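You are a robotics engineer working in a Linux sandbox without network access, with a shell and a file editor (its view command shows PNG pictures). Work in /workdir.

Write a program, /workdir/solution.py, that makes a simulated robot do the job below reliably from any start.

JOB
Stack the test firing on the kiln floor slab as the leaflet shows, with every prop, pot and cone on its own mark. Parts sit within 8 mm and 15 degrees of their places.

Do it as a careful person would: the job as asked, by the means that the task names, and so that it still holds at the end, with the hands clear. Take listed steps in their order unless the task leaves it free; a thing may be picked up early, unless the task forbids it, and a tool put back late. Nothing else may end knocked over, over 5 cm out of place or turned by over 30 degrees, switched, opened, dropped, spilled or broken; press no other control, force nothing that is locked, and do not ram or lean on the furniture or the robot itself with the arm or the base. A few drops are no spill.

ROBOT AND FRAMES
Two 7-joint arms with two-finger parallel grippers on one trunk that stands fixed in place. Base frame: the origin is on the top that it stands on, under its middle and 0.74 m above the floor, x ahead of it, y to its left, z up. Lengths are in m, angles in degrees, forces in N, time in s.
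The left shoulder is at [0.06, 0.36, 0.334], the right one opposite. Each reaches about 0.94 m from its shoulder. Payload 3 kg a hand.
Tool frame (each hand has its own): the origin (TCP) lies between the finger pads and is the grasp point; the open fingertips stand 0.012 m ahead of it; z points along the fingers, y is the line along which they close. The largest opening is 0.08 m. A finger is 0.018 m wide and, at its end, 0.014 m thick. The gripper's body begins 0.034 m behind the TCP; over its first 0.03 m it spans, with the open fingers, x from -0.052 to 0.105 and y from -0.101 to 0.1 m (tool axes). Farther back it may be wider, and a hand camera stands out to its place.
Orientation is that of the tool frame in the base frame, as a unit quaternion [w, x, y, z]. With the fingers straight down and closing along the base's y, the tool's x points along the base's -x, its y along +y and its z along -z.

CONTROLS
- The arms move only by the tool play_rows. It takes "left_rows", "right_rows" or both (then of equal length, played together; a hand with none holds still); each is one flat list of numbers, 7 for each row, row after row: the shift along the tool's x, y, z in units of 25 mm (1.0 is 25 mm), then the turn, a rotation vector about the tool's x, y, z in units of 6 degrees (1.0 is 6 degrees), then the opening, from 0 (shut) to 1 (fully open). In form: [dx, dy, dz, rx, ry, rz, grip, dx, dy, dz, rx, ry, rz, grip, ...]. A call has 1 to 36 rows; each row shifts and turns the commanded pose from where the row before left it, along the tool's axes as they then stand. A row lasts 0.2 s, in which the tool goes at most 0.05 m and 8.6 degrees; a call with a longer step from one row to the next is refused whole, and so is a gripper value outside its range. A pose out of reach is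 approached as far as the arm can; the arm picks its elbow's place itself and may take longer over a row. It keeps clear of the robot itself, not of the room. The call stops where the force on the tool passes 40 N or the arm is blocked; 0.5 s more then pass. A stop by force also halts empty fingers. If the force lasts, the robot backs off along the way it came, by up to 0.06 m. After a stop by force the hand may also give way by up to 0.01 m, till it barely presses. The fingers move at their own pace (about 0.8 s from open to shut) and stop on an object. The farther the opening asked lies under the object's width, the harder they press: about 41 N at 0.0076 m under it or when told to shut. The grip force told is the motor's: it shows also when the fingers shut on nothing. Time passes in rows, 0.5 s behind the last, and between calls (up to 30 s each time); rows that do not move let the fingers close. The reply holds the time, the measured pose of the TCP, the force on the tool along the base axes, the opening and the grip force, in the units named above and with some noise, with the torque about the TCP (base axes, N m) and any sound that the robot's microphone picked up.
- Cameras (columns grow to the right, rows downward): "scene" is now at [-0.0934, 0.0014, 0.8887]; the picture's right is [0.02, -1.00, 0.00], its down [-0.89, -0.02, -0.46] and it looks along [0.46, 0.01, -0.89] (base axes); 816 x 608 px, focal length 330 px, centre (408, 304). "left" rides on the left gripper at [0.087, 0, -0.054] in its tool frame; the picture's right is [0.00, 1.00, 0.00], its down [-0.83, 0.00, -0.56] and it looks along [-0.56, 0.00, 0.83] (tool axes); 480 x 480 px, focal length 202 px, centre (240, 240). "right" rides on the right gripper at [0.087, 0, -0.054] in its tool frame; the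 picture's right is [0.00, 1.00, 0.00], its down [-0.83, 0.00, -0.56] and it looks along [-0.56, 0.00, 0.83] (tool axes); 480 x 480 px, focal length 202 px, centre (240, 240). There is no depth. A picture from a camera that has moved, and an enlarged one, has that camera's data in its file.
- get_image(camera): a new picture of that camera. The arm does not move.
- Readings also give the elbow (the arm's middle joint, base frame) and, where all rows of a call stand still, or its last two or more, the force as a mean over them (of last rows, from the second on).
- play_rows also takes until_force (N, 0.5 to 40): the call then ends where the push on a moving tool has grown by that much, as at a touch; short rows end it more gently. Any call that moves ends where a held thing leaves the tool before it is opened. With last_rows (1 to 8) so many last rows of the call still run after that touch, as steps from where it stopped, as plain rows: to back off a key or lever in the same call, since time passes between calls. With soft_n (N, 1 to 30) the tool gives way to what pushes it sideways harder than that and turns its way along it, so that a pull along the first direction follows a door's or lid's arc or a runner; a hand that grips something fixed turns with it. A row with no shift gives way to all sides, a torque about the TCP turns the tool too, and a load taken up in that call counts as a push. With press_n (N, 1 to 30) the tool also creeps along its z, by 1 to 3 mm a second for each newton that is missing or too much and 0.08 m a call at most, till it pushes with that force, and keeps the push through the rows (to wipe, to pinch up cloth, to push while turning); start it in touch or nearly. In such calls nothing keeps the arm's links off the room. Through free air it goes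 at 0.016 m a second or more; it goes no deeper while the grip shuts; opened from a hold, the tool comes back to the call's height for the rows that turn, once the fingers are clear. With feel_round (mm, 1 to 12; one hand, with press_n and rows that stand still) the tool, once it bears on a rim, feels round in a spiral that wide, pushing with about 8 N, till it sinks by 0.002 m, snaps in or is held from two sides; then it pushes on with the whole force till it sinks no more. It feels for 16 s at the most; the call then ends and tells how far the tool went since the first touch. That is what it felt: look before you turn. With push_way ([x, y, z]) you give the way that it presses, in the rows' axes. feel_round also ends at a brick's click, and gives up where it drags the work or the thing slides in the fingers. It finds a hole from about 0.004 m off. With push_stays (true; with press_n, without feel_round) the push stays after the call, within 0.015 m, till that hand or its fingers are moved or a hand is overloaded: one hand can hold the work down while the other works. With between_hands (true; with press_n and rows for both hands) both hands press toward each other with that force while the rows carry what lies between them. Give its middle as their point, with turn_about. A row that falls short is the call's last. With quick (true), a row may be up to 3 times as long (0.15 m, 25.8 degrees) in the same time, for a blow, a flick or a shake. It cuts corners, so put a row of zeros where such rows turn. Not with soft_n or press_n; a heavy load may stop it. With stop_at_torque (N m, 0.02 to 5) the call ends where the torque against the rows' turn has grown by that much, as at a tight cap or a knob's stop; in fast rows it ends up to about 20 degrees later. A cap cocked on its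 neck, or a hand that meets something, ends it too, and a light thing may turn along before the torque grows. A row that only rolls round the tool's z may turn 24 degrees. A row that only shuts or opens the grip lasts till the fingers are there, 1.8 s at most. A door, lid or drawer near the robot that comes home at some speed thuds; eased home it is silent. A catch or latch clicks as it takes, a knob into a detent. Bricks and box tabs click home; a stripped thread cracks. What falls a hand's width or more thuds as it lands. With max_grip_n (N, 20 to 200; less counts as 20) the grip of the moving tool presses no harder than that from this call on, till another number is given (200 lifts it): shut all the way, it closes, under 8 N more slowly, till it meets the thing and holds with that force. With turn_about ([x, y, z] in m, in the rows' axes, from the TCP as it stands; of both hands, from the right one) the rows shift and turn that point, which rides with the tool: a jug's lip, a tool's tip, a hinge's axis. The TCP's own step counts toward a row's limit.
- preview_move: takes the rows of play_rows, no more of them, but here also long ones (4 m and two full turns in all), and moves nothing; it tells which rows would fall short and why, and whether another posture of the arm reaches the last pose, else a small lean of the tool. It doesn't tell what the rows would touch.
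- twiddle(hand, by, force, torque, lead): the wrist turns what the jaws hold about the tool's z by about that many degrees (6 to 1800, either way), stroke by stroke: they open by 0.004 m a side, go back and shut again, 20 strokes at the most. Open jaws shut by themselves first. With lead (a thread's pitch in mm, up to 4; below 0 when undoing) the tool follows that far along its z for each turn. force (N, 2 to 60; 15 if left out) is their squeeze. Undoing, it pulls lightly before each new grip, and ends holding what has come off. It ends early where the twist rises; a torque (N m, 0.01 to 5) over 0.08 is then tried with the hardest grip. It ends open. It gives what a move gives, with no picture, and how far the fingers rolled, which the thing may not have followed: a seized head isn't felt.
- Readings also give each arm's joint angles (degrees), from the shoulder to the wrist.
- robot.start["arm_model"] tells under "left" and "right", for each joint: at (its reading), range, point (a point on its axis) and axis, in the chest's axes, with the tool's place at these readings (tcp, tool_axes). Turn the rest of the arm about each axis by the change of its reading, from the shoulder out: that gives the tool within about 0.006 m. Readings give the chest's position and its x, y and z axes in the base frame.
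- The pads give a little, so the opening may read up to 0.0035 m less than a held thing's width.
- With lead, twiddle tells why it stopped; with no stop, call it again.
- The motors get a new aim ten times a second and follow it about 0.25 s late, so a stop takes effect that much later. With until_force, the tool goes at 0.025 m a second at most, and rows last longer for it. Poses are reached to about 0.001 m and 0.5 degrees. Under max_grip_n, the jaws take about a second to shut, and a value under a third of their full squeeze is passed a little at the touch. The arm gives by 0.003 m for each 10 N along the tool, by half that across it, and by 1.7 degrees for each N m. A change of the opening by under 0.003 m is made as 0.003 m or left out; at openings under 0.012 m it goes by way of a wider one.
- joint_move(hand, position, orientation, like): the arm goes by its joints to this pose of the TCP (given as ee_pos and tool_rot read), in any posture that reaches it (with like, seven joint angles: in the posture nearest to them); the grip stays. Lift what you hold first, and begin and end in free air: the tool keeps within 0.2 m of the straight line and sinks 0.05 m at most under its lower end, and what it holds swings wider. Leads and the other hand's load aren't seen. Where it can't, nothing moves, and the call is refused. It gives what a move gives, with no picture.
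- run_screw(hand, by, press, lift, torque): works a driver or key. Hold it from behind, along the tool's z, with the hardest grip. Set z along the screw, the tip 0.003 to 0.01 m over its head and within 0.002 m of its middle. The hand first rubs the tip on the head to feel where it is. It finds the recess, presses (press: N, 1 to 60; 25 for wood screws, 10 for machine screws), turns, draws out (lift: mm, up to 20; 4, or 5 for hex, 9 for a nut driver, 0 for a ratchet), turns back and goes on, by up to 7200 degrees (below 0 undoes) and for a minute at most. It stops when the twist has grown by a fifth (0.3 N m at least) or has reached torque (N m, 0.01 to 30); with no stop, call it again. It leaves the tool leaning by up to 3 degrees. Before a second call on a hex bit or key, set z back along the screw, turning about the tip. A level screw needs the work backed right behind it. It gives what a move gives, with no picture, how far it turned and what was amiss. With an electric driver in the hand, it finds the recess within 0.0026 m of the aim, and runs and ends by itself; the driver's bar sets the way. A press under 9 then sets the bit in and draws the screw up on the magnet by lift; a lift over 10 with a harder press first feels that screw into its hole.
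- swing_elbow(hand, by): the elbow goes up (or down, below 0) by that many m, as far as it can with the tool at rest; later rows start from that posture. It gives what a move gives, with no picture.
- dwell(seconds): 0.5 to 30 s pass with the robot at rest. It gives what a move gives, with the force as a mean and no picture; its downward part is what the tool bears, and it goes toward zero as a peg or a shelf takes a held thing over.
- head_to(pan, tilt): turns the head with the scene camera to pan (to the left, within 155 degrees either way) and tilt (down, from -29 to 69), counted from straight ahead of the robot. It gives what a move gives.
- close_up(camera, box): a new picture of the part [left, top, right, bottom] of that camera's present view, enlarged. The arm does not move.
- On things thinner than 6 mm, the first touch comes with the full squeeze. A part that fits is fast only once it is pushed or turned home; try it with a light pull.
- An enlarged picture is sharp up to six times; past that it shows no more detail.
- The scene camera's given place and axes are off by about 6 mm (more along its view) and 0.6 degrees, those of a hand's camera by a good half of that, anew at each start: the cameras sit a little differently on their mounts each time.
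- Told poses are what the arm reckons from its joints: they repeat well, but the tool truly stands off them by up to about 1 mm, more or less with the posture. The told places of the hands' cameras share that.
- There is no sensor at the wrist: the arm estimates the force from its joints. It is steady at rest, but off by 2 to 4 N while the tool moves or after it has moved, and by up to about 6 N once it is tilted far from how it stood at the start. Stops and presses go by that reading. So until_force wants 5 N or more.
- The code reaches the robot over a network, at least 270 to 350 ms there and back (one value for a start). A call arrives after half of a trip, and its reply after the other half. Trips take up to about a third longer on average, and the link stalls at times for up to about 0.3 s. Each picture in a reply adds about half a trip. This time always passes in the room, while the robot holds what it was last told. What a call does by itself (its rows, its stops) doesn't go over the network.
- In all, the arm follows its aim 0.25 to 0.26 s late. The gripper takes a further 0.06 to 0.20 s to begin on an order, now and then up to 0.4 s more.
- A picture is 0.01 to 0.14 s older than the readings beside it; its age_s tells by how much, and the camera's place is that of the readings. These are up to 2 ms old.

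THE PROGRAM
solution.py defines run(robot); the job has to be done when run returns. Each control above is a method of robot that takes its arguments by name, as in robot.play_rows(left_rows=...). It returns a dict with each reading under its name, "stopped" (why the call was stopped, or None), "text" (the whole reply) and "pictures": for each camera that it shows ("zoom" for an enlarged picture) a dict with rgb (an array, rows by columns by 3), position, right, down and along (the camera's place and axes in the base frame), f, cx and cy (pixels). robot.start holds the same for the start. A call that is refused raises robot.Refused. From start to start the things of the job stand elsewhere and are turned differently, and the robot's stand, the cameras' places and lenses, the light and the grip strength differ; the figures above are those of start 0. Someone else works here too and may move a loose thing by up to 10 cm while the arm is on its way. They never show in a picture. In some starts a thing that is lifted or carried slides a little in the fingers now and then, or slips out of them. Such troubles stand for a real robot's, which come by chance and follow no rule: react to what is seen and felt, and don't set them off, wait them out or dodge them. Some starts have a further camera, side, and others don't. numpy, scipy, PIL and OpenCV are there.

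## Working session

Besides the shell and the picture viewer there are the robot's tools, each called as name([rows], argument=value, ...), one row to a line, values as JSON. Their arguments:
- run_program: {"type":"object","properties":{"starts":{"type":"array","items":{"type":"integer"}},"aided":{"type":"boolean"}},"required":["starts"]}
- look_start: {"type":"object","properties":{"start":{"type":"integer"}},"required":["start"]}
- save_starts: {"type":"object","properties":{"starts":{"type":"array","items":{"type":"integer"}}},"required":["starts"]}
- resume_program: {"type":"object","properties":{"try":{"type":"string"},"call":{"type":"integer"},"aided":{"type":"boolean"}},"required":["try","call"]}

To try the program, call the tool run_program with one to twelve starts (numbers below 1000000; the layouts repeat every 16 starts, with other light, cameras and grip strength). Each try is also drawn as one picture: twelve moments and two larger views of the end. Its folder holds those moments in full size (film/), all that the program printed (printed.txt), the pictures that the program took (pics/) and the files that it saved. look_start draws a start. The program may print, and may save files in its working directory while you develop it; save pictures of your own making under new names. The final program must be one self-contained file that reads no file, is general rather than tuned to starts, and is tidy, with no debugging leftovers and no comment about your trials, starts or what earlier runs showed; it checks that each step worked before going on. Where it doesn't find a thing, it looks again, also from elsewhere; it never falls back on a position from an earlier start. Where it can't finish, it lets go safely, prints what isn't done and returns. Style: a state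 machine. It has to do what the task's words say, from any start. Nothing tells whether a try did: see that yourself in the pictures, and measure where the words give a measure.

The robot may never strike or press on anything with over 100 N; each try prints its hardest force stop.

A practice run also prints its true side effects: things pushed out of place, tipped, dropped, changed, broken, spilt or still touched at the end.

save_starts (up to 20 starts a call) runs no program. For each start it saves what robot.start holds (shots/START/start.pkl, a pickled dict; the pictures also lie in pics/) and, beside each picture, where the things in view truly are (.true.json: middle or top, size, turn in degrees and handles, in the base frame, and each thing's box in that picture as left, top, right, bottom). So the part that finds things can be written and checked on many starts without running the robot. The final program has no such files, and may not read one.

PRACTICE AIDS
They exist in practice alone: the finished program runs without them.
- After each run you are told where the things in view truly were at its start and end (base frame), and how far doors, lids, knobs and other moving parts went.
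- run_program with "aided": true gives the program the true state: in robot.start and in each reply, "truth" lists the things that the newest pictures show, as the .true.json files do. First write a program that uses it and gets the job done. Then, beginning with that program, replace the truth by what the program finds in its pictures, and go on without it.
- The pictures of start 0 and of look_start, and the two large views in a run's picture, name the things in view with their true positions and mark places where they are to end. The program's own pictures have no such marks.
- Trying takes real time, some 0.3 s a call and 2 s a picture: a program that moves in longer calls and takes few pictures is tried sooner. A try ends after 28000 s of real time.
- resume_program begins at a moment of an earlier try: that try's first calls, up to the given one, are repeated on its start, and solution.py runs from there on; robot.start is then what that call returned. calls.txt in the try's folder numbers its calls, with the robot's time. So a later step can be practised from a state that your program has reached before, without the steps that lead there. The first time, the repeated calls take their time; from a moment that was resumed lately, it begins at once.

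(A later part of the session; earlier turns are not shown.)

```bash
cd /workdir && cat src/3_table.py
```

```text
# ---------------------------------------------------------------- the table's contents

LEAFLET_LEAN = 61
BATTEN_TOP = 0.029
PARTS = ["shelf", "holder", "blue", "green", "red", "yellow", "teal", "pink", "white", "prop", "prop", "prop"]
NAMES = {"slab": "slab", "shelf": "shelf", "holder": "cone holder", "prop": "prop", "blue": "blue beaker", "green": "green vase",
         "red": "red pot", "yellow": "yellow jar", **{colour: colour + " cone" for colour, _ in CONE_HOLES}}
WORKSPACE = Solid(grid((0.0, 0.85), (-0.7, 0.7), (0, 1)))

# An obstacle with a margin below zero is soft, and may be brushed where there is no other way.
Obstacle = namedtuple("Obstacle", "solid skin margin")
Mark = namedtuple("Mark", "kind support x y rise")

# The leaflet's steps, in order.
MARKS = [*(Mark(kind, "slab", x * MM, y * MM, 0) for kind, x, y, _ in SLAB_RINGS),
         Mark("shelf", "slab", 0, 0, SHAPES["prop"].height),
         Mark("holder", "shelf", HOLDER_MARK * MM, 0, 0),
         *(Mark(kind, "holder", 0, y * MM, 1.5 * MM - HOLE_DEPTH) for kind, y in CONE_HOLES),
         *(Mark(kind, "shelf", x * MM, y * MM, 0) for kind, x, y, _ in SHELF_RINGS)]


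def worth(sighting):
    return sighting.edges * min(sighting.colour / 0.8, 1) * min(sighting.seen / 0.35, 1)


def best_of(sightings):
    return max(sightings, key=worth, default=Sighting(None, 0.0, 0.0, 0.0))


def near(frame, reach):
    """The area within reach of a pose."""
    return Solid(padded(frame[None, :3, 3], reach))


def overlap(a, b, margin):
    return a.solid.covers(b.skin, margin).any() or b.solid.covers(a.skin, margin).any()


def rest_rotations(kind):
    """The ways that a part can rest, each at all headings; the proper one comes first."""
    shape = SHAPES[kind]
    if kind in ("slab", "shelf"):
        return [turn(Z, np.arange(0, 360, 8))]
    headings = turn(Z, np.arange(0, 180 if kind == "prop" else 360, 20 if shape.round else 7.5))
    if kind == "holder":
        return [headings @ tipped for tipped in (np.eye(3), *turn(Y, [90, -90, 180]), *turn(X, [90, -90]))]
    ways = [np.eye(3)[None], headings @ turn(Y, 90 - shape.lean)]
    return ways + ([turn(Y, [180])] if shape.foot > -shape.height / 2 else [])


class Thing:
    """Something on the table. Its pose is None while its place is unknown."""

    def __init__(self, kind, frame=None):
        self.kind, self.shape = kind, SHAPES[kind]
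        self.put(frame)

    def put(self, frame):
        self.pose = frame
        if frame is not None:
            self.solid, self.skin = Solid(apply(frame, self.shape.hull)), apply(frame, self.shape.skin)

    def obstacle(self):
        return Obstacle(self.solid, self.skin, 1.5 * MM)

    def tilt(self, frame):
        tilt = angle(frame[:3, 2], Z)
        return min(tilt, 180 - tilt) if self.kind == "prop" else tilt

    def sits_at(self, goal, tolerance=6.5 * MM):
        off = (self.pose - goal)[:3, 3]
        askew = 0 if self.shape.round else angle(self.pose[:3, 0], goal[:3, 0])
        return length(off[:2]) < tolerance and abs(off[2]) < 4 * MM and askew < tolerance / MM and self.tilt(self.pose) < 10


class Table:
    """What is known about the things on the table, and how it is read from pictures."""

    def __init__(self):
        self.slab = Thing("slab")
        self.parts = [Thing(kind) for kind in PARTS]
        self.shelf, self.holder = self.parts[:2]
        self.boards, self.battens = [], []
        self.leaflet = self.cloth = self.shelf_home = None
        self.vacant = []

    def things(self, *but):
        return [thing for thing in (self.slab, *self.boards, *self.parts) if thing.pose is not None and thing not in but]

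    def loose(self, *but):
        return [thing for thing in self.parts if thing.pose is not None and thing not in but]

    def missing(self):
        return [thing for thing in (self.slab, *self.parts) if thing.pose is None]

    def obstacles(self, *but):
        fixed = [self.leaflet, self.cloth, *self.battens]
        return [thing.obstacle() for thing in self.things(*but)] + [one for one in fixed if one]

    def blockers(self, *but):
        return [obstacle.solid for obstacle in self.obstacles(*but)]

    def support(self, mark):
        return getattr(self, mark.support)

    def goal(self, mark):
        support = self.support(mark)
        height = (support.shape.height + SHAPES[mark.kind].height) / 2 + mark.rise
        return levelled(support.pose @ pose([mark.x, mark.y, height]))

    def holder_of(self, mark):
        """The part that sits on a mark, if any."""
        if self.support(mark).pose is None:
            return None
        return next((part for part in self.loose() if part.kind == mark.kind and part.sits_at(self.goal(mark))), None)

    def open_marks(self):
        return [mark for mark in MARKS if not self.holder_of(mark)]

    def seated(self):
        return list(filter(None, map(self.holder_of, MARKS)))

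    def spares(self, mark):
        """The parts that could go on a mark, the nearest first."""
        parts = [part for part in self.loose(*self.seated()) if part.kind == mark.kind]
        return sorted(parts, key=lambda part: distance(part.pose, self.goal(mark)))

    def topmost(self, thing):
        """The thing itself, or the highest of what lies on it."""
        above = [other for other in self.loose(thing)
                 if other.solid.low[2] > thing.solid.low[2] + 2 * MM and overlap(thing, other, -5 * MM)]
        return self.topmost(above[-1]) if above else thing

    def strays(self):
        """The parts that are on or against the slab, but not on their marks."""
        return [part for part in self.loose(*self.seated()) if overlap(self.slab, part, 1 * MM)]

    def riders(self, support):
        """A support and all that is stacked on it."""
        return [thing for thing in self.things(*self.boards)
                if thing.pose[2, 3] >= support.pose[2, 3] and support.solid.covers(thing.pose[None, :3, 3])[0]]

    def exposed(self, things):
        """Those of the things that aren't seated in the shade under the shelf."""
        roofed = self.shelf in self.riders(self.slab)
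        covered = [self.holder_of(mark) for mark in MARKS[:len(SLAB_RINGS)] if roofed]
        return [thing for thing in things if thing not in covered]

    def level(self, points, *but):
        """The height of the highest flat support under each point."""
        flats = [(thing.solid, thing.pose[2, 3] + thing.shape.height / 2 - HOLE_DEPTH * (thing is self.holder))
                 for thing in self.things(*but) if not thing.shape.round and thing.tilt(thing.pose) < 3]
        if self.shelf in but and self.battens:
            flats.append((near(self.shelf_home, 0.06), BATTEN_TOP))
            flats += [(near(self.slab.pose, 0.06), part.solid.high[2]) for part in self.seated() if part.kind == "prop"]
        levels = np.zeros(len(points))
        for solid, top in flats:
            levels = np.maximum(levels, top * (solid.covers(points) & (points[:, 2] > top - 0.012)))
        return levels

    def places(self, area, gap, *but):
        points = grid(spaced(area.low[0], area.high[0], gap), spaced(area.low[1], area.high[1], gap), [1.0])
        points = points[area.covers(points, 1 * MM)]
        return np.c_[points[:, :2], self.level(points, *but)]

    def settle(self, thing, start, view, reach):
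        """Fits a thing near a pose, resting on its support unless the picture says otherwise."""
        shape, blockers = thing.shape, self.blockers(thing)
        freedom = FREE if thing is self.shelf else TIPPING
        free = best_of(fit(shape, start, [view], freedom, blockers, share * reach) for share in (1, 0.5))
        for frame in [levelled(free.pose)] * int(thing.tilt(free.pose) < 12) + [free.pose]:
            points = apply(frame, shape.skin)
            gap = (points[:, 2] - self.level(points - 3 * MM * unit((points - frame[:3, 3]) * [1, 1, 0]), thing)).min()
            ray = frame[:3, 3] - view.eye
            rested = shifted(frame, -ray * gap / min(ray[2], -0.02) * (abs(gap) < 0.012))
            resting = fit(shape, rested, [view], SLIDING, blockers, 2 * MM)
            if worth(resting) > worth(free) - 0.08:
                return resting
        return free

    def examine(self, thing, start, views, reach=5 * MM):
        """Fits a thing in each of the two views that show it best; both must bear it out."""
        skin, blockers = apply(start, thing.shape.skin), self.blockers(thing)
        shares = {view: view.shows(skin, blockers).mean() for view in views}
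        showing = sorted((view for view in views if shares[view] > 0.25),
                         key=lambda view: length(view.eye - start[:3, 3]) / view.focal / shares[view])
        sightings = [self.settle(thing, start, view, reach) for view in showing[:2]]
        if not any(one.seen for one in sightings):
            return Sighting(start, 0.0, 0.0, 0.0)
        edges, colour = np.average([one[1:3] for one in sightings], 0, [one.seen ** 2 for one in sightings])
        return best_of(sightings)._replace(edges=edges, colour=colour)

    def vacancies(self, thing, frame):
        """How often a thing of this kind was looked for at a place in vain."""
        return sum(kind == thing.kind and distance(frame, place) < 0.02 for kind, place in self.vacant)

    def possible(self, thing, frame):
        """Whether a pose is neither inside something else nor a place twice seen to be vacant."""
        solids = [other.solid for other in self.things(thing)] + ([self.leaflet.solid] if self.leaflet else [])
        core = apply(frame, np.vstack([share * thing.shape.skin for share in (0.2, 0.4, 0.6)]))
        return all(solid.gap(core).min() > -2 * MM for solid in solids) and self.vacancies(thing, frame) < 2

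    def seek(self, thing, views, area):
        """Searches an area for a thing, standing or fallen, and notes where it is."""
        step = 8 * MM if thing.shape.radius > 0.06 else 3 * MM
        places, blockers = self.places(area, step, thing), self.blockers(thing)
        best, best_rank = None, 0.4
        for way, rotations in enumerate(rest_rotations(thing.kind)):
            for lead in scan(thing.shape, rotations, places, views, step, blockers):
                sighting = self.examine(thing, lead, views, 1.7 * step)
                merit = worth(sighting) - 0.12 * (way > 0)
                rank = merit - 0.2 * camouflage(thing.shape, sighting.pose, views)
                if merit > 0.5 and rank > best_rank and self.possible(thing, sighting.pose):
                    best, best_rank = sighting.pose, rank
            if best_rank > (0.7 if thing.kind == "white" else 0.55):
                break
        note("seek", thing.kind, best_rank, best, error(thing, best))  #D
        thing.put(best)
        return best is not None

    def track(self, thing, views):
        """Measures a thing again in close views, and searches them if it has moved; forgets it if it is gone."""
        last = thing.pose
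        sighting = self.examine(thing, last, views)
        if worth(sighting) < 0.7:
            starts = [shifted(last, 5 * MM * way) for way in (X, -X, Y, -Y, Z, -Z)]
            sighting = best_of([sighting] + [self.examine(thing, start, views) for start in starts])
        note("track", thing.kind, sighting, (sighting.pose - last)[:3, 3] / MM, error(thing, sighting.pose))  #D
        if worth(sighting) > (0.55 if distance(sighting.pose, last) > 3 * MM else 0.48):
            # A fallen thing's outline may fit in more ways than one, so all of them are compared.
            if thing.tilt(sighting.pose) < 45 or not self.seek(thing, views, near(sighting.pose, 0.012)):
                thing.put(sighting.pose)
        elif not self.seek(thing, views, near(last, 0.13)):
            self.vacant.append((thing.kind, last))
        return thing.pose is not None

    def follow(self, thing, view):
        """Measures a held thing, taking it to have slid straight down unless the picture says otherwise."""
        shape, blockers = thing.shape, self.blockers(thing)
        axes = turn(Z, heading(view.tool[:3, 1]) - 90)
        sunk = fit(shape, thing.pose, [view], SINKING, blockers, 3 * MM, axes)
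        slender = shape.radius < 0.01
        if sunk.edges < 0.8 or slender:
            sunk = best_of([sunk] + [fit(shape, shifted(thing.pose, -by * MM * Z), [view], SINKING, blockers, 3 * MM, axes)
                                     for by in (-4, 4, 8, 12, 16, 20, 24)])
        starts = [sunk.pose] + [pose(sunk.pose[:3, 3] + axes @ [x, 0, z] * MM, turn(axes[:, 1], tip) @ sunk.pose[:3, :3])
                                for x, z, tip in grid((-4, 4), (-5, 0, 5), (-35, -15, 0, 15, 35)) if sunk.edges < 0.75]
        # A slender thing's lean toward the camera doesn't show in its outline.
        free = best_of(fit(shape, start, [view], FREE, blockers) for start in starts if not slender)
        best = free if worth(free) > worth(sunk) + 0.08 else sunk
        note("follow", thing.kind, best, "FREE" * (best is free), worth(free) - worth(sunk), (best.pose - thing.pose)[:3, 3] @ axes / MM, error(thing, best.pose))  #D
        if worth(best) > 0.4:
            thing.put(best.pose)
        return worth(best) > 0.4

    def review(self, things, views, within=1.0):
        """Of the things that should be in full view from within this distance, those that don't seem to be in their places."""
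        doubtful = []
        for thing in things:
            close = [view for view in views if distance(view.frame, thing.pose) < within]
            sighting = self.examine(thing, thing.pose, close)
            if sighting.seen < 0.7:
                continue
            moved = distance(sighting.pose, thing.pose) > 0.012 * min(distance(view.frame, thing.pose) for view in close)
            if moved or worth(sighting) < 0.6: note("review", thing.kind, sighting, distance(sighting.pose, thing.pose) / MM, "was", error(thing, thing.pose))  #D
            faint = worth(sighting) < (0.55 if moved else 0.42) and not self.vacancies(thing, thing.pose)
            if faint or (moved and worth(sighting) > 0.75):
                doubtful.append(thing)
        return doubtful

    def realign(self, support, view):
        """Corrects a support and what is on it by a new measure; tells whether it may still be in its place."""
        sighting = fit(support.shape, support.pose, [view], SLIDING, self.blockers(support))
        note("realign", support.kind, sighting, (sighting.pose - support.pose)[:3, 3] / MM, error(support, sighting.pose))  #D
        if worth(sighting) > 0.5:
            change = sighting.pose @ inverse(support.pose)
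            for thing in self.riders(support):
                thing.put(change @ thing.pose)
        return (worth(sighting) > 0.35 or sighting.seen < 0.4) and support in (self.slab, *self.seated())

    def find_flat(self, kind, rotations, area, height, views, count=6):
        """Sightings of a large shape that rests at a known height."""
        places = self.places(area, 8 * MM) * [1, 1, 0] + Z * height
        return [fit(SHAPES[kind], lead, views, SLIDING, self.blockers(), 0.012)
                for lead in scan(SHAPES[kind], rotations, places, views, 8 * MM, count=count)]

    def find_leaflet(self, views):
        """The leaflet leans back on its stand and faces the slab."""
        shape = SHAPES["leaflet"]
        rotations = turn(Z, heading(self.slab.pose[:3, 0]) + np.arange(-40, 41, 4)) @ turn(Y, LEAFLET_LEAN)
        known, self.leaflet = self.leaflet, None
        best = best_of(self.find_flat("leaflet", rotations, near(self.slab.pose @ pose(-0.22 * X), 0.15), 0, views))
        note("leaflet", best)  #D
        if worth(best) > 0.3:
            panel = apply(best.pose, shape.hull)
            stand = panel * [1, 1, 0] - 0.06 * unit(best.pose[:3, 2] * [1, 1, 0])
            known = Obstacle(Solid(np.vstack([panel, stand])), apply(best.pose, shape.skin), 8 * MM)
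        self.leaflet = known
        return known is not None

    def find_cloth(self, views):
        """The heap of yellow cloth: what looks like cloth from every side, sloping down to its rim."""
        xs, ys = (spaced(WORKSPACE.low[k], WORKSPACE.high[k], 8 * MM) for k in (0, 1))
        points = grid(xs, ys, np.arange(0.01, 0.115, 0.01))
        yes, no = np.zeros((2, len(points)), bool)
        for view in views:
            index = view.index(points)
            tinted = cv2.morphologyEx(view.mask("cloth").astype(np.uint8), cv2.MORPH_CLOSE, np.ones((9, 9))).ravel()[index] > 0
            yes |= view.clear[index] & tinted
            no |= view.clear[index] & ~tinted & ~self.leaflet.solid.hides(points, view.eye)
        columns = np.cumprod((yes & ~no).reshape(len(xs), len(ys), -1), axis=2).astype(np.uint8)
        wide = cv2.morphologyEx(columns[..., 0], cv2.MORPH_OPEN, cv2.getStructuringElement(cv2.MORPH_ELLIPSE, (9, 9)))
        count, labels = cv2.connectedComponents(wide)
        if count > 1:
            largest = labels == 1 + np.bincount(labels.ravel())[1:].argmax()
            inward = cv2.distanceTransform(largest.astype(np.uint8), cv2.DIST_L2, 5) * 8 * MM
            heap = points[(columns * largest[..., None] * (1.5 * inward[..., None] + 0.01)).ravel() > points[:, 2]]
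            solid = Solid(np.vstack([heap, heap * [1, 1, 0]]))
            self.cloth = Obstacle(solid, solid.corners, -0.025)

    def find_battens(self, views):
        """The shelf is kept on two battens, which it hides."""
        best = best_of(self.examine(self.shelf, one.pose, views)
                       for one in self.find_flat("shelf", rest_rotations("shelf")[0], WORKSPACE, BATTEN_TOP, views, 3))
        note("battens", best)  #D
        if worth(best) > 0.5:
            self.shelf_home = pose([*best.pose[:2, 3], BATTEN_TOP + self.shelf.shape.height / 2], levelled(best.pose)[:3, :3])
            self.shelf.put(self.shelf_home)
            self.battens = [Thing("batten", self.shelf_home @ pose([0, y, -0.014])).obstacle() for y in (-0.03, 0.03)]

    def find_board(self, views, area):
        """A board is told from the table's planks by being lighter than what lies around it."""
        rim = np.vstack([rows[:, :3] for a, b, rows in SHAPES["board"].rims if (a + b)[2] > 0])
        blockers = self.blockers()

        def merit(sighting):
            inside, outside = (apply(sighting.pose, rim * [scale, scale, 1]) for scale in (0.9, 1.12))
            steps = []
            for view in views:
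                brightness = view.features[..., 0].ravel()
                shown = view.shows(inside, blockers) & view.shows(outside, blockers)
                steps += list(brightness[view.index(inside[shown])] - brightness[view.index(outside[shown])])
            apart = all(distance(sighting.pose, board.pose) > 0.19 for board in self.boards)
            return apart * (0.3 + sighting.edges) * np.sum(np.array(steps) > 0.03) / (len(steps) + 10)

        best = max(self.find_flat("board", turn(Z, np.arange(-90, 90, 4)), area, 0, views, 12), key=merit, default=None)
        note("board", best and merit(best), best)  #D
        if best and merit(best) > 0.5:
            self.boards.append(Thing("board", best.pose))

    def take_stock(self, views, everywhere):
        """Brings the places of all things up to date from views of the whole table."""
        seated = self.seated()
        for thing in self.review(self.loose(*seated) if seated else self.things(*self.boards), views):
            thing.put(None)
        if self.slab.pose is None and not self.seek(self.slab, views, WORKSPACE):
            return
        if not self.battens:
            self.find_battens(views)
        if self.battens and not self.boards:
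            self.find_board(views, near(self.shelf_home, 0.09))
        if len(self.boards) < 2:
            self.find_board(views, WORKSPACE)
        busy = Solid(padded(np.vstack([solid.corners for solid in self.blockers()]), 0.11))
        for thing in self.missing():
            self.seek(thing, views, WORKSPACE if everywhere else busy)
```

```bash
cd /workdir && cat src/6_job.py
```

```text
# ---------------------------------------------------------------- the job

# Where the left hand surveys from; the right hand's places are mirrored. Each further search takes the next pair.
STATIONS = [(PARKING, (0.535, 0.15, 0.42)), ((0.4, 0.38, 0.4), (0.37, 0.05, 0.38)), ((0.66, 0.36, 0.37), (0.65, 0.08, 0.36))]
EMPTY = 2 * MM
MOST_SETBACKS = 14
MOST_SEARCHES = 2 * len(STATIONS)
MOST_STEPS = 400


class State(Enum):
    RISE = auto()
    SURVEY = auto()
    CALIBRATE = auto()
    TAKE_STOCK = auto()
    CHOOSE = auto()
    APPROACH = auto()
    GRASP = auto()
    CARRY = auto()
    SET_DOWN = auto()
    CHECK = auto()
    INSPECT = auto()
    RECOVER = auto()
    FINISH = auto()
    DONE = auto()


class Job:
    """The state machine. Each state is the method of its name, which returns the next state."""

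    def __init__(self, robot):
        link = Link(robot)
        self.arms = [Arm(link, "left"), Arm(link, "right")]
        self.table = Table()
        self.planner = Planner(self.table, self.arms)
        self.views = []
        self.calibrated = False
        self.transfer = None
        self.origin = None      # where the thing in the hand was taken from; None while the hands are empty
        self.inspected = MARKS  # the marks that were open at the last inspection; None after a setback
        self.unfound, self.redone = [], []
        self.searches = self.setbacks = 0

    def run(self):
        state, steps = State.RISE, 0
        while state is not State.DONE:
            steps += 1
            if steps > MOST_STEPS or self.setbacks > MOST_SETBACKS:
                state = State.FINISH
            enter(self, state)  #D
            try:
                state = getattr(self, state.name.lower())()
            except Setback as setback:
                print(f"Setback: {setback}")
                note("SETBACK", setback)  #D
                self.setbacks += 1
                state = State.RECOVER

    # ---- states

    def rise(self):
        """Lifts the hands above anything that may stand on the table."""
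        for arm in self.arms:
            arm.move(shifted(arm.tool, (PARKING[2] - arm.tool[2, 3]) * Z), 0.025)
        return State.SURVEY

    def survey(self):
        """Takes views of the whole table, and finds in them what the arms must keep clear of."""
        self.views = []
        for arm in sorted(self.arms, key=lambda arm: arm.tool[2, 3]):
            for station in STATIONS[self.searches % len(STATIONS)][::-1]:
                self.travel(arm, arm.station(station))
                self.views.append(arm.overview())
        if self.calibrated:
            return State.TAKE_STOCK
        if self.table.seek(self.table.slab, self.views, WORKSPACE) and self.table.find_leaflet(self.views):
            return State.CALIBRATE
        self.searches += 1
        return State.SURVEY if self.searches < MOST_SEARCHES else State.FINISH

    def calibrate(self):
        """Finds how each hand's camera sits, from near and far views of the slab's rings."""
        table, slab = self.table, self.table.slab
        for arm in self.arms:
            views = []
            for yaw, pitch in ((-70, 0), (0, 20), (70, 0)):
                self.travel(arm, self.planner.vantage(arm, slab.pose, yaw, pitch, 0.235))
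                views.append(arm.look(padded(slab.skin, 0.012)))
            frame = calibrate(views + [view for view in self.views if view.camera is arm.camera], slab.pose)
            if frame is None:
                raise Setback(f"the {arm.name} camera's views of the slab disagree")
            slab.put(frame)
        self.views = [view.renewed() for view in self.views]
        table.find_leaflet(self.views)
        table.find_cloth(self.views)
        self.calibrated = True
        return State.TAKE_STOCK

    def take_stock(self):
        """Finds the parts; while one is missing, it is looked for from the other stations."""
        self.table.take_stock(self.views, everywhere=self.searches > 0)
        self.views, self.unfound = [], self.table.missing()
        self.searches = self.searches + 1 if self.unfound else 0
        return State.SURVEY if self.searches % len(STATIONS) else State.CHOOSE

    def choose(self):
        """Plans the next transfer for the first of the leaflet's steps that is still open."""
        table, marks = self.table, self.table.open_marks()
        if marks != self.inspected and (not marks or marks[0].kind == "shelf"):
            return State.INSPECT
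        if not marks:
            return State.FINISH
        if any(thing not in self.unfound for thing in table.missing()):
            return State.SURVEY
        mark = marks[0]
        if table.slab.pose is None or not table.spares(mark):
            return State.SURVEY if self.searches < MOST_SEARCHES else State.FINISH
        self.transfer = self.planner.next_transfer(mark)
        note("transfer", self.transfer)  #D
        if self.transfer is None:
            raise Setback(f"no way was found to bring the {NAMES[mark.kind]} to its mark")
        return State.APPROACH

    def approach(self):
        """Brings the open hand over the thing, and checks that all is as planned."""
        table, (arm, thing, grip, grasp) = self.table, self.transfer[:4]
        planned, marks = thing.pose, table.open_marks()
        arm.open(grip.opening)
        self.travel(arm, planned @ grasp @ STAND_OFF)
        if not self.look_over(arm, thing):
            return State.SURVEY
        usable = np.isfinite(self.planner.costs(arm, thing, (thing.pose @ grasp)[None], grip.opening)[0])
        moved = length(apply(planned, thing.shape.skin) - thing.skin).max()
        unchanged = moved < 0.012 and table.missing() == self.unfound and table.open_marks() == marks
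        return State.GRASP if usable and unchanged else State.CHOOSE

    def grasp(self):
        """Takes the thing, lifts it, and measures how it sits in the fingers."""
        arm, thing, grip, grasp = self.transfer[:4]
        hover = thing.pose @ grasp @ STAND_OFF
        if not arm.is_at(hover):
            arm.move(hover)
        if not arm.glide(thing.pose @ grasp, 5 * MM, until_force=10):
            arm.glide(hover)
            raise Setback(f"the hand met something on its way to the {NAMES[thing.kind]}")
        arm.shut(200 if thing is self.table.shelf else 20)
        note("width", arm.width / MM, grip.width / MM)  #D
        if abs(arm.width + 1.5 * MM - grip.width) > min(7 * MM, 0.4 * grip.width):
            self.let_go()
            raise Setback(f"the fingers did not close on the {NAMES[thing.kind]}")
        self.origin = thing.pose
        arm.move(shifted(arm.tool, LIFT * Z), 0.01)
        self.measure_held()
        return State.CARRY

    def carry(self):
        """Brings the thing over its goal, or over a free spot if it can't be left there as it is held."""
        way = self.planner.delivery(self.transfer, self.origin)
        note("delivery", way)  #D
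        if way is None:
            raise Setback(f"no way was found to put the {NAMES[self.transfer.thing.kind]} down")
        self.transfer = way
        self.travel(way.arm, shifted(way.goal @ way.grasp, LIFT * Z), way.thing)
        return State.SET_DOWN

    def set_down(self):
        """Lowers the thing by sight and by touch, and lets go once it is down."""
        arm, thing, mark = self.transfer.arm, self.transfer.thing, self.transfer.mark
        sunk = max(-mark.rise, 0) if mark else 0
        self.measure_held()
        self.measure_goal()
        for nudge in (0, 0, 1.5, -1.5, 3, -3) if sunk else (0, 0, 0):
            if not self.planner.releases(self.transfer, self.transfer.goal[None]):
                arm.move(shifted(arm.tool, LIFT * Z))
                self.measure_held()
                return State.CARRY
            arm.glide(self.release_pose(sunk + 5 * MM), 5 * MM, until_force=8)
            self.measure_held()
            if sunk:
                self.measure_goal()
                arm.glide(self.release_pose(sunk + 2.5 * MM, nudge * MM))
            arm.glide(self.release_pose(0.3 * MM, nudge * MM), 1.5 * MM, until_force=6)
            off = (arm.tool - self.release_pose(0))[:3, 3]
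            note("down", off / MM, arm.link.readings[arm.name + "_wrist_force"])  #D
            if length(off[:2]) < 4.5 * MM and off[2] < 3 * MM + sunk / 5:
                self.let_go()
                thing.put(self.transfer.goal)
                return State.CHECK
        raise Setback(f"the {NAMES[thing.kind]} did not go down on its place")

    def check(self):
        """Measures where the thing has ended; if that is not well within its mark, it is placed once more."""
        arm, thing, mark = self.transfer.arm, self.transfer.thing, self.transfer.mark
        if not self.look_over(arm, thing):
            return State.INSPECT
        if thing in self.table.seated() and mark and not thing.sits_at(self.table.goal(mark), 4 * MM) and thing not in self.redone:
            self.redone.append(thing)
            better = self.planner.plan(thing, mark, detours=0)
            if better:
                self.transfer = better
                return State.APPROACH
        return State.CHOOSE

    def inspect(self):
        """Looks at the stack from two sides: before the shelf covers it, after a setback, and at the end."""
        table, seated = self.table, self.table.seated()
        if seated:
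            arm, middle = self.transfer.arm if self.transfer else self.arms[0], shifted(table.slab.pose, 0.06 * Z)
            views = []
            for yaw in (-130, 130):
                self.travel(arm, self.planner.vantage(arm, middle, yaw, -30, 0.25))
                views.append(arm.look(padded(np.vstack([thing.skin for thing in seated]), 0.01)))
            if table.shelf.pose is None:
                table.seek(table.shelf, views, near(middle, 0.1))
            for thing in seated[::-1]:
                if table.review(table.exposed([thing]), views):
                    table.track(thing, views)
        troubled, self.inspected = self.inspected is None, table.open_marks()
        return State.SURVEY if troubled and self.inspected else State.CHOOSE

    def recover(self):
        """Frees the hands, if possible by putting the held thing back, and then has everything looked at again."""
        if self.origin is not None:
            arm, thing = self.transfer[:2]
            arm.play(np.zeros((5, 6)))
            if arm.width > EMPTY and self.transfer.goal is not self.origin:
                self.transfer = self.transfer._replace(goal=self.origin, mark=None)
                arm.move(shifted(arm.tool, LIFT * Z))
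                self.measure_held()
                return State.CARRY
            thing.put(None)
            self.abandon()
        self.inspected = None
        return State.INSPECT

    def finish(self):
        """Clears the hands away and tells what, if anything, is left undone."""
        try:
            if self.origin is not None:
                self.abandon()
            for arm in sorted(self.arms, key=lambda arm: arm.tool[2, 3]):
                self.travel(arm, arm.station(PARKING))
        except Setback as setback:
            print(f"The hands could not be cleared away: {setback}")
        undone = ", ".join(NAMES[mark.kind] for mark in self.table.open_marks())
        print(f"Not done; not on their marks: {undone}." if undone else "The test firing is stacked.")
        return State.DONE

    # ---- what the states share

    def travel(self, arm, target, held=None):
        """Takes an arm to a pose by a clear way, once the other one is parked."""
        other = self.planner.other(arm)
        for mover, goal, load in ((other, other.station(PARKING), None), (arm, target, held)):
            if not mover.is_at(goal):
                route = self.planner.route(mover, goal, load)
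                if not mover.is_at(route.start):
                    mover.move(route.start, 0.025)
                for joints in route.joints:
                    mover.swing_to(joints)
                mover.move(mover.tool if mover.is_at(goal) else goal, 0.025)

    def look_over(self, arm, thing):
        """Measures a thing from close by and checks what stands around it; tells whether it was found."""
        table, wide = self.table, arm.look(padded(thing.skin, 0.13))
        found = table.track(thing, [arm.look(padded(thing.skin, 0.012)), wide])
        for other in table.review(table.exposed(table.loose(thing)), [wide], within=0.25):
            table.track(other, [arm.look(padded(other.skin, 0.012)), wide])
        return found

    def release_pose(self, above, ahead=0.0):
        return shifted(self.transfer.goal @ self.transfer.grasp, above * Z) @ pose(ahead * X)

    def measure_held(self):
        """Finds the held thing's pose in the hand, where it may have slid."""
        arm, thing, _, grasp = self.transfer[:4]
        if arm.width < EMPTY:
            raise Setback(f"the {NAMES[thing.kind]} slipped out of the fingers")
        thing.put(arm.tool @ inverse(grasp))
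        if not self.table.follow(thing, arm.look(padded(thing.skin, 0.01))):
            raise Setback(f"the {NAMES[thing.kind]} is not seen in the hand")
        self.transfer = self.transfer._replace(grasp=inverse(thing.pose) @ arm.tool)

    def measure_goal(self):
        """Finds the mark again from where the hand now stands."""
        table, (arm, thing, _, _, goal, mark) = self.table, self.transfer[:6]
        if mark:
            support = table.support(mark)
            if not table.realign(support, arm.look(padded(support.skin, 8 * MM))):
                raise Setback(f"the {NAMES[support.kind]} is no longer where it was")
            fresh = table.goal(mark)
            self.transfer = self.transfer._replace(goal=pose(fresh[:3, 3], goal[:3, :3]) if thing.shape.round else fresh)

    def let_go(self):
        arm = self.transfer.arm
        arm.open(max(self.transfer.grip.opening, arm.width + 4 * MM))
        self.origin = None
        arm.move(arm.tool @ STAND_OFF, 0.01)

    def abandon(self):
        """Lowers what the hand still holds till it rests on something, and leaves it there."""
        arm = self.transfer.arm
        if arm.width > EMPTY:
            arm.glide(shifted(arm.tool, (0.014 - arm.tool[2, 3]) * Z), 3 * MM, until_force=7)
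            self.let_go()
        self.origin = None


def run(robot):
    Job(robot).run()
```

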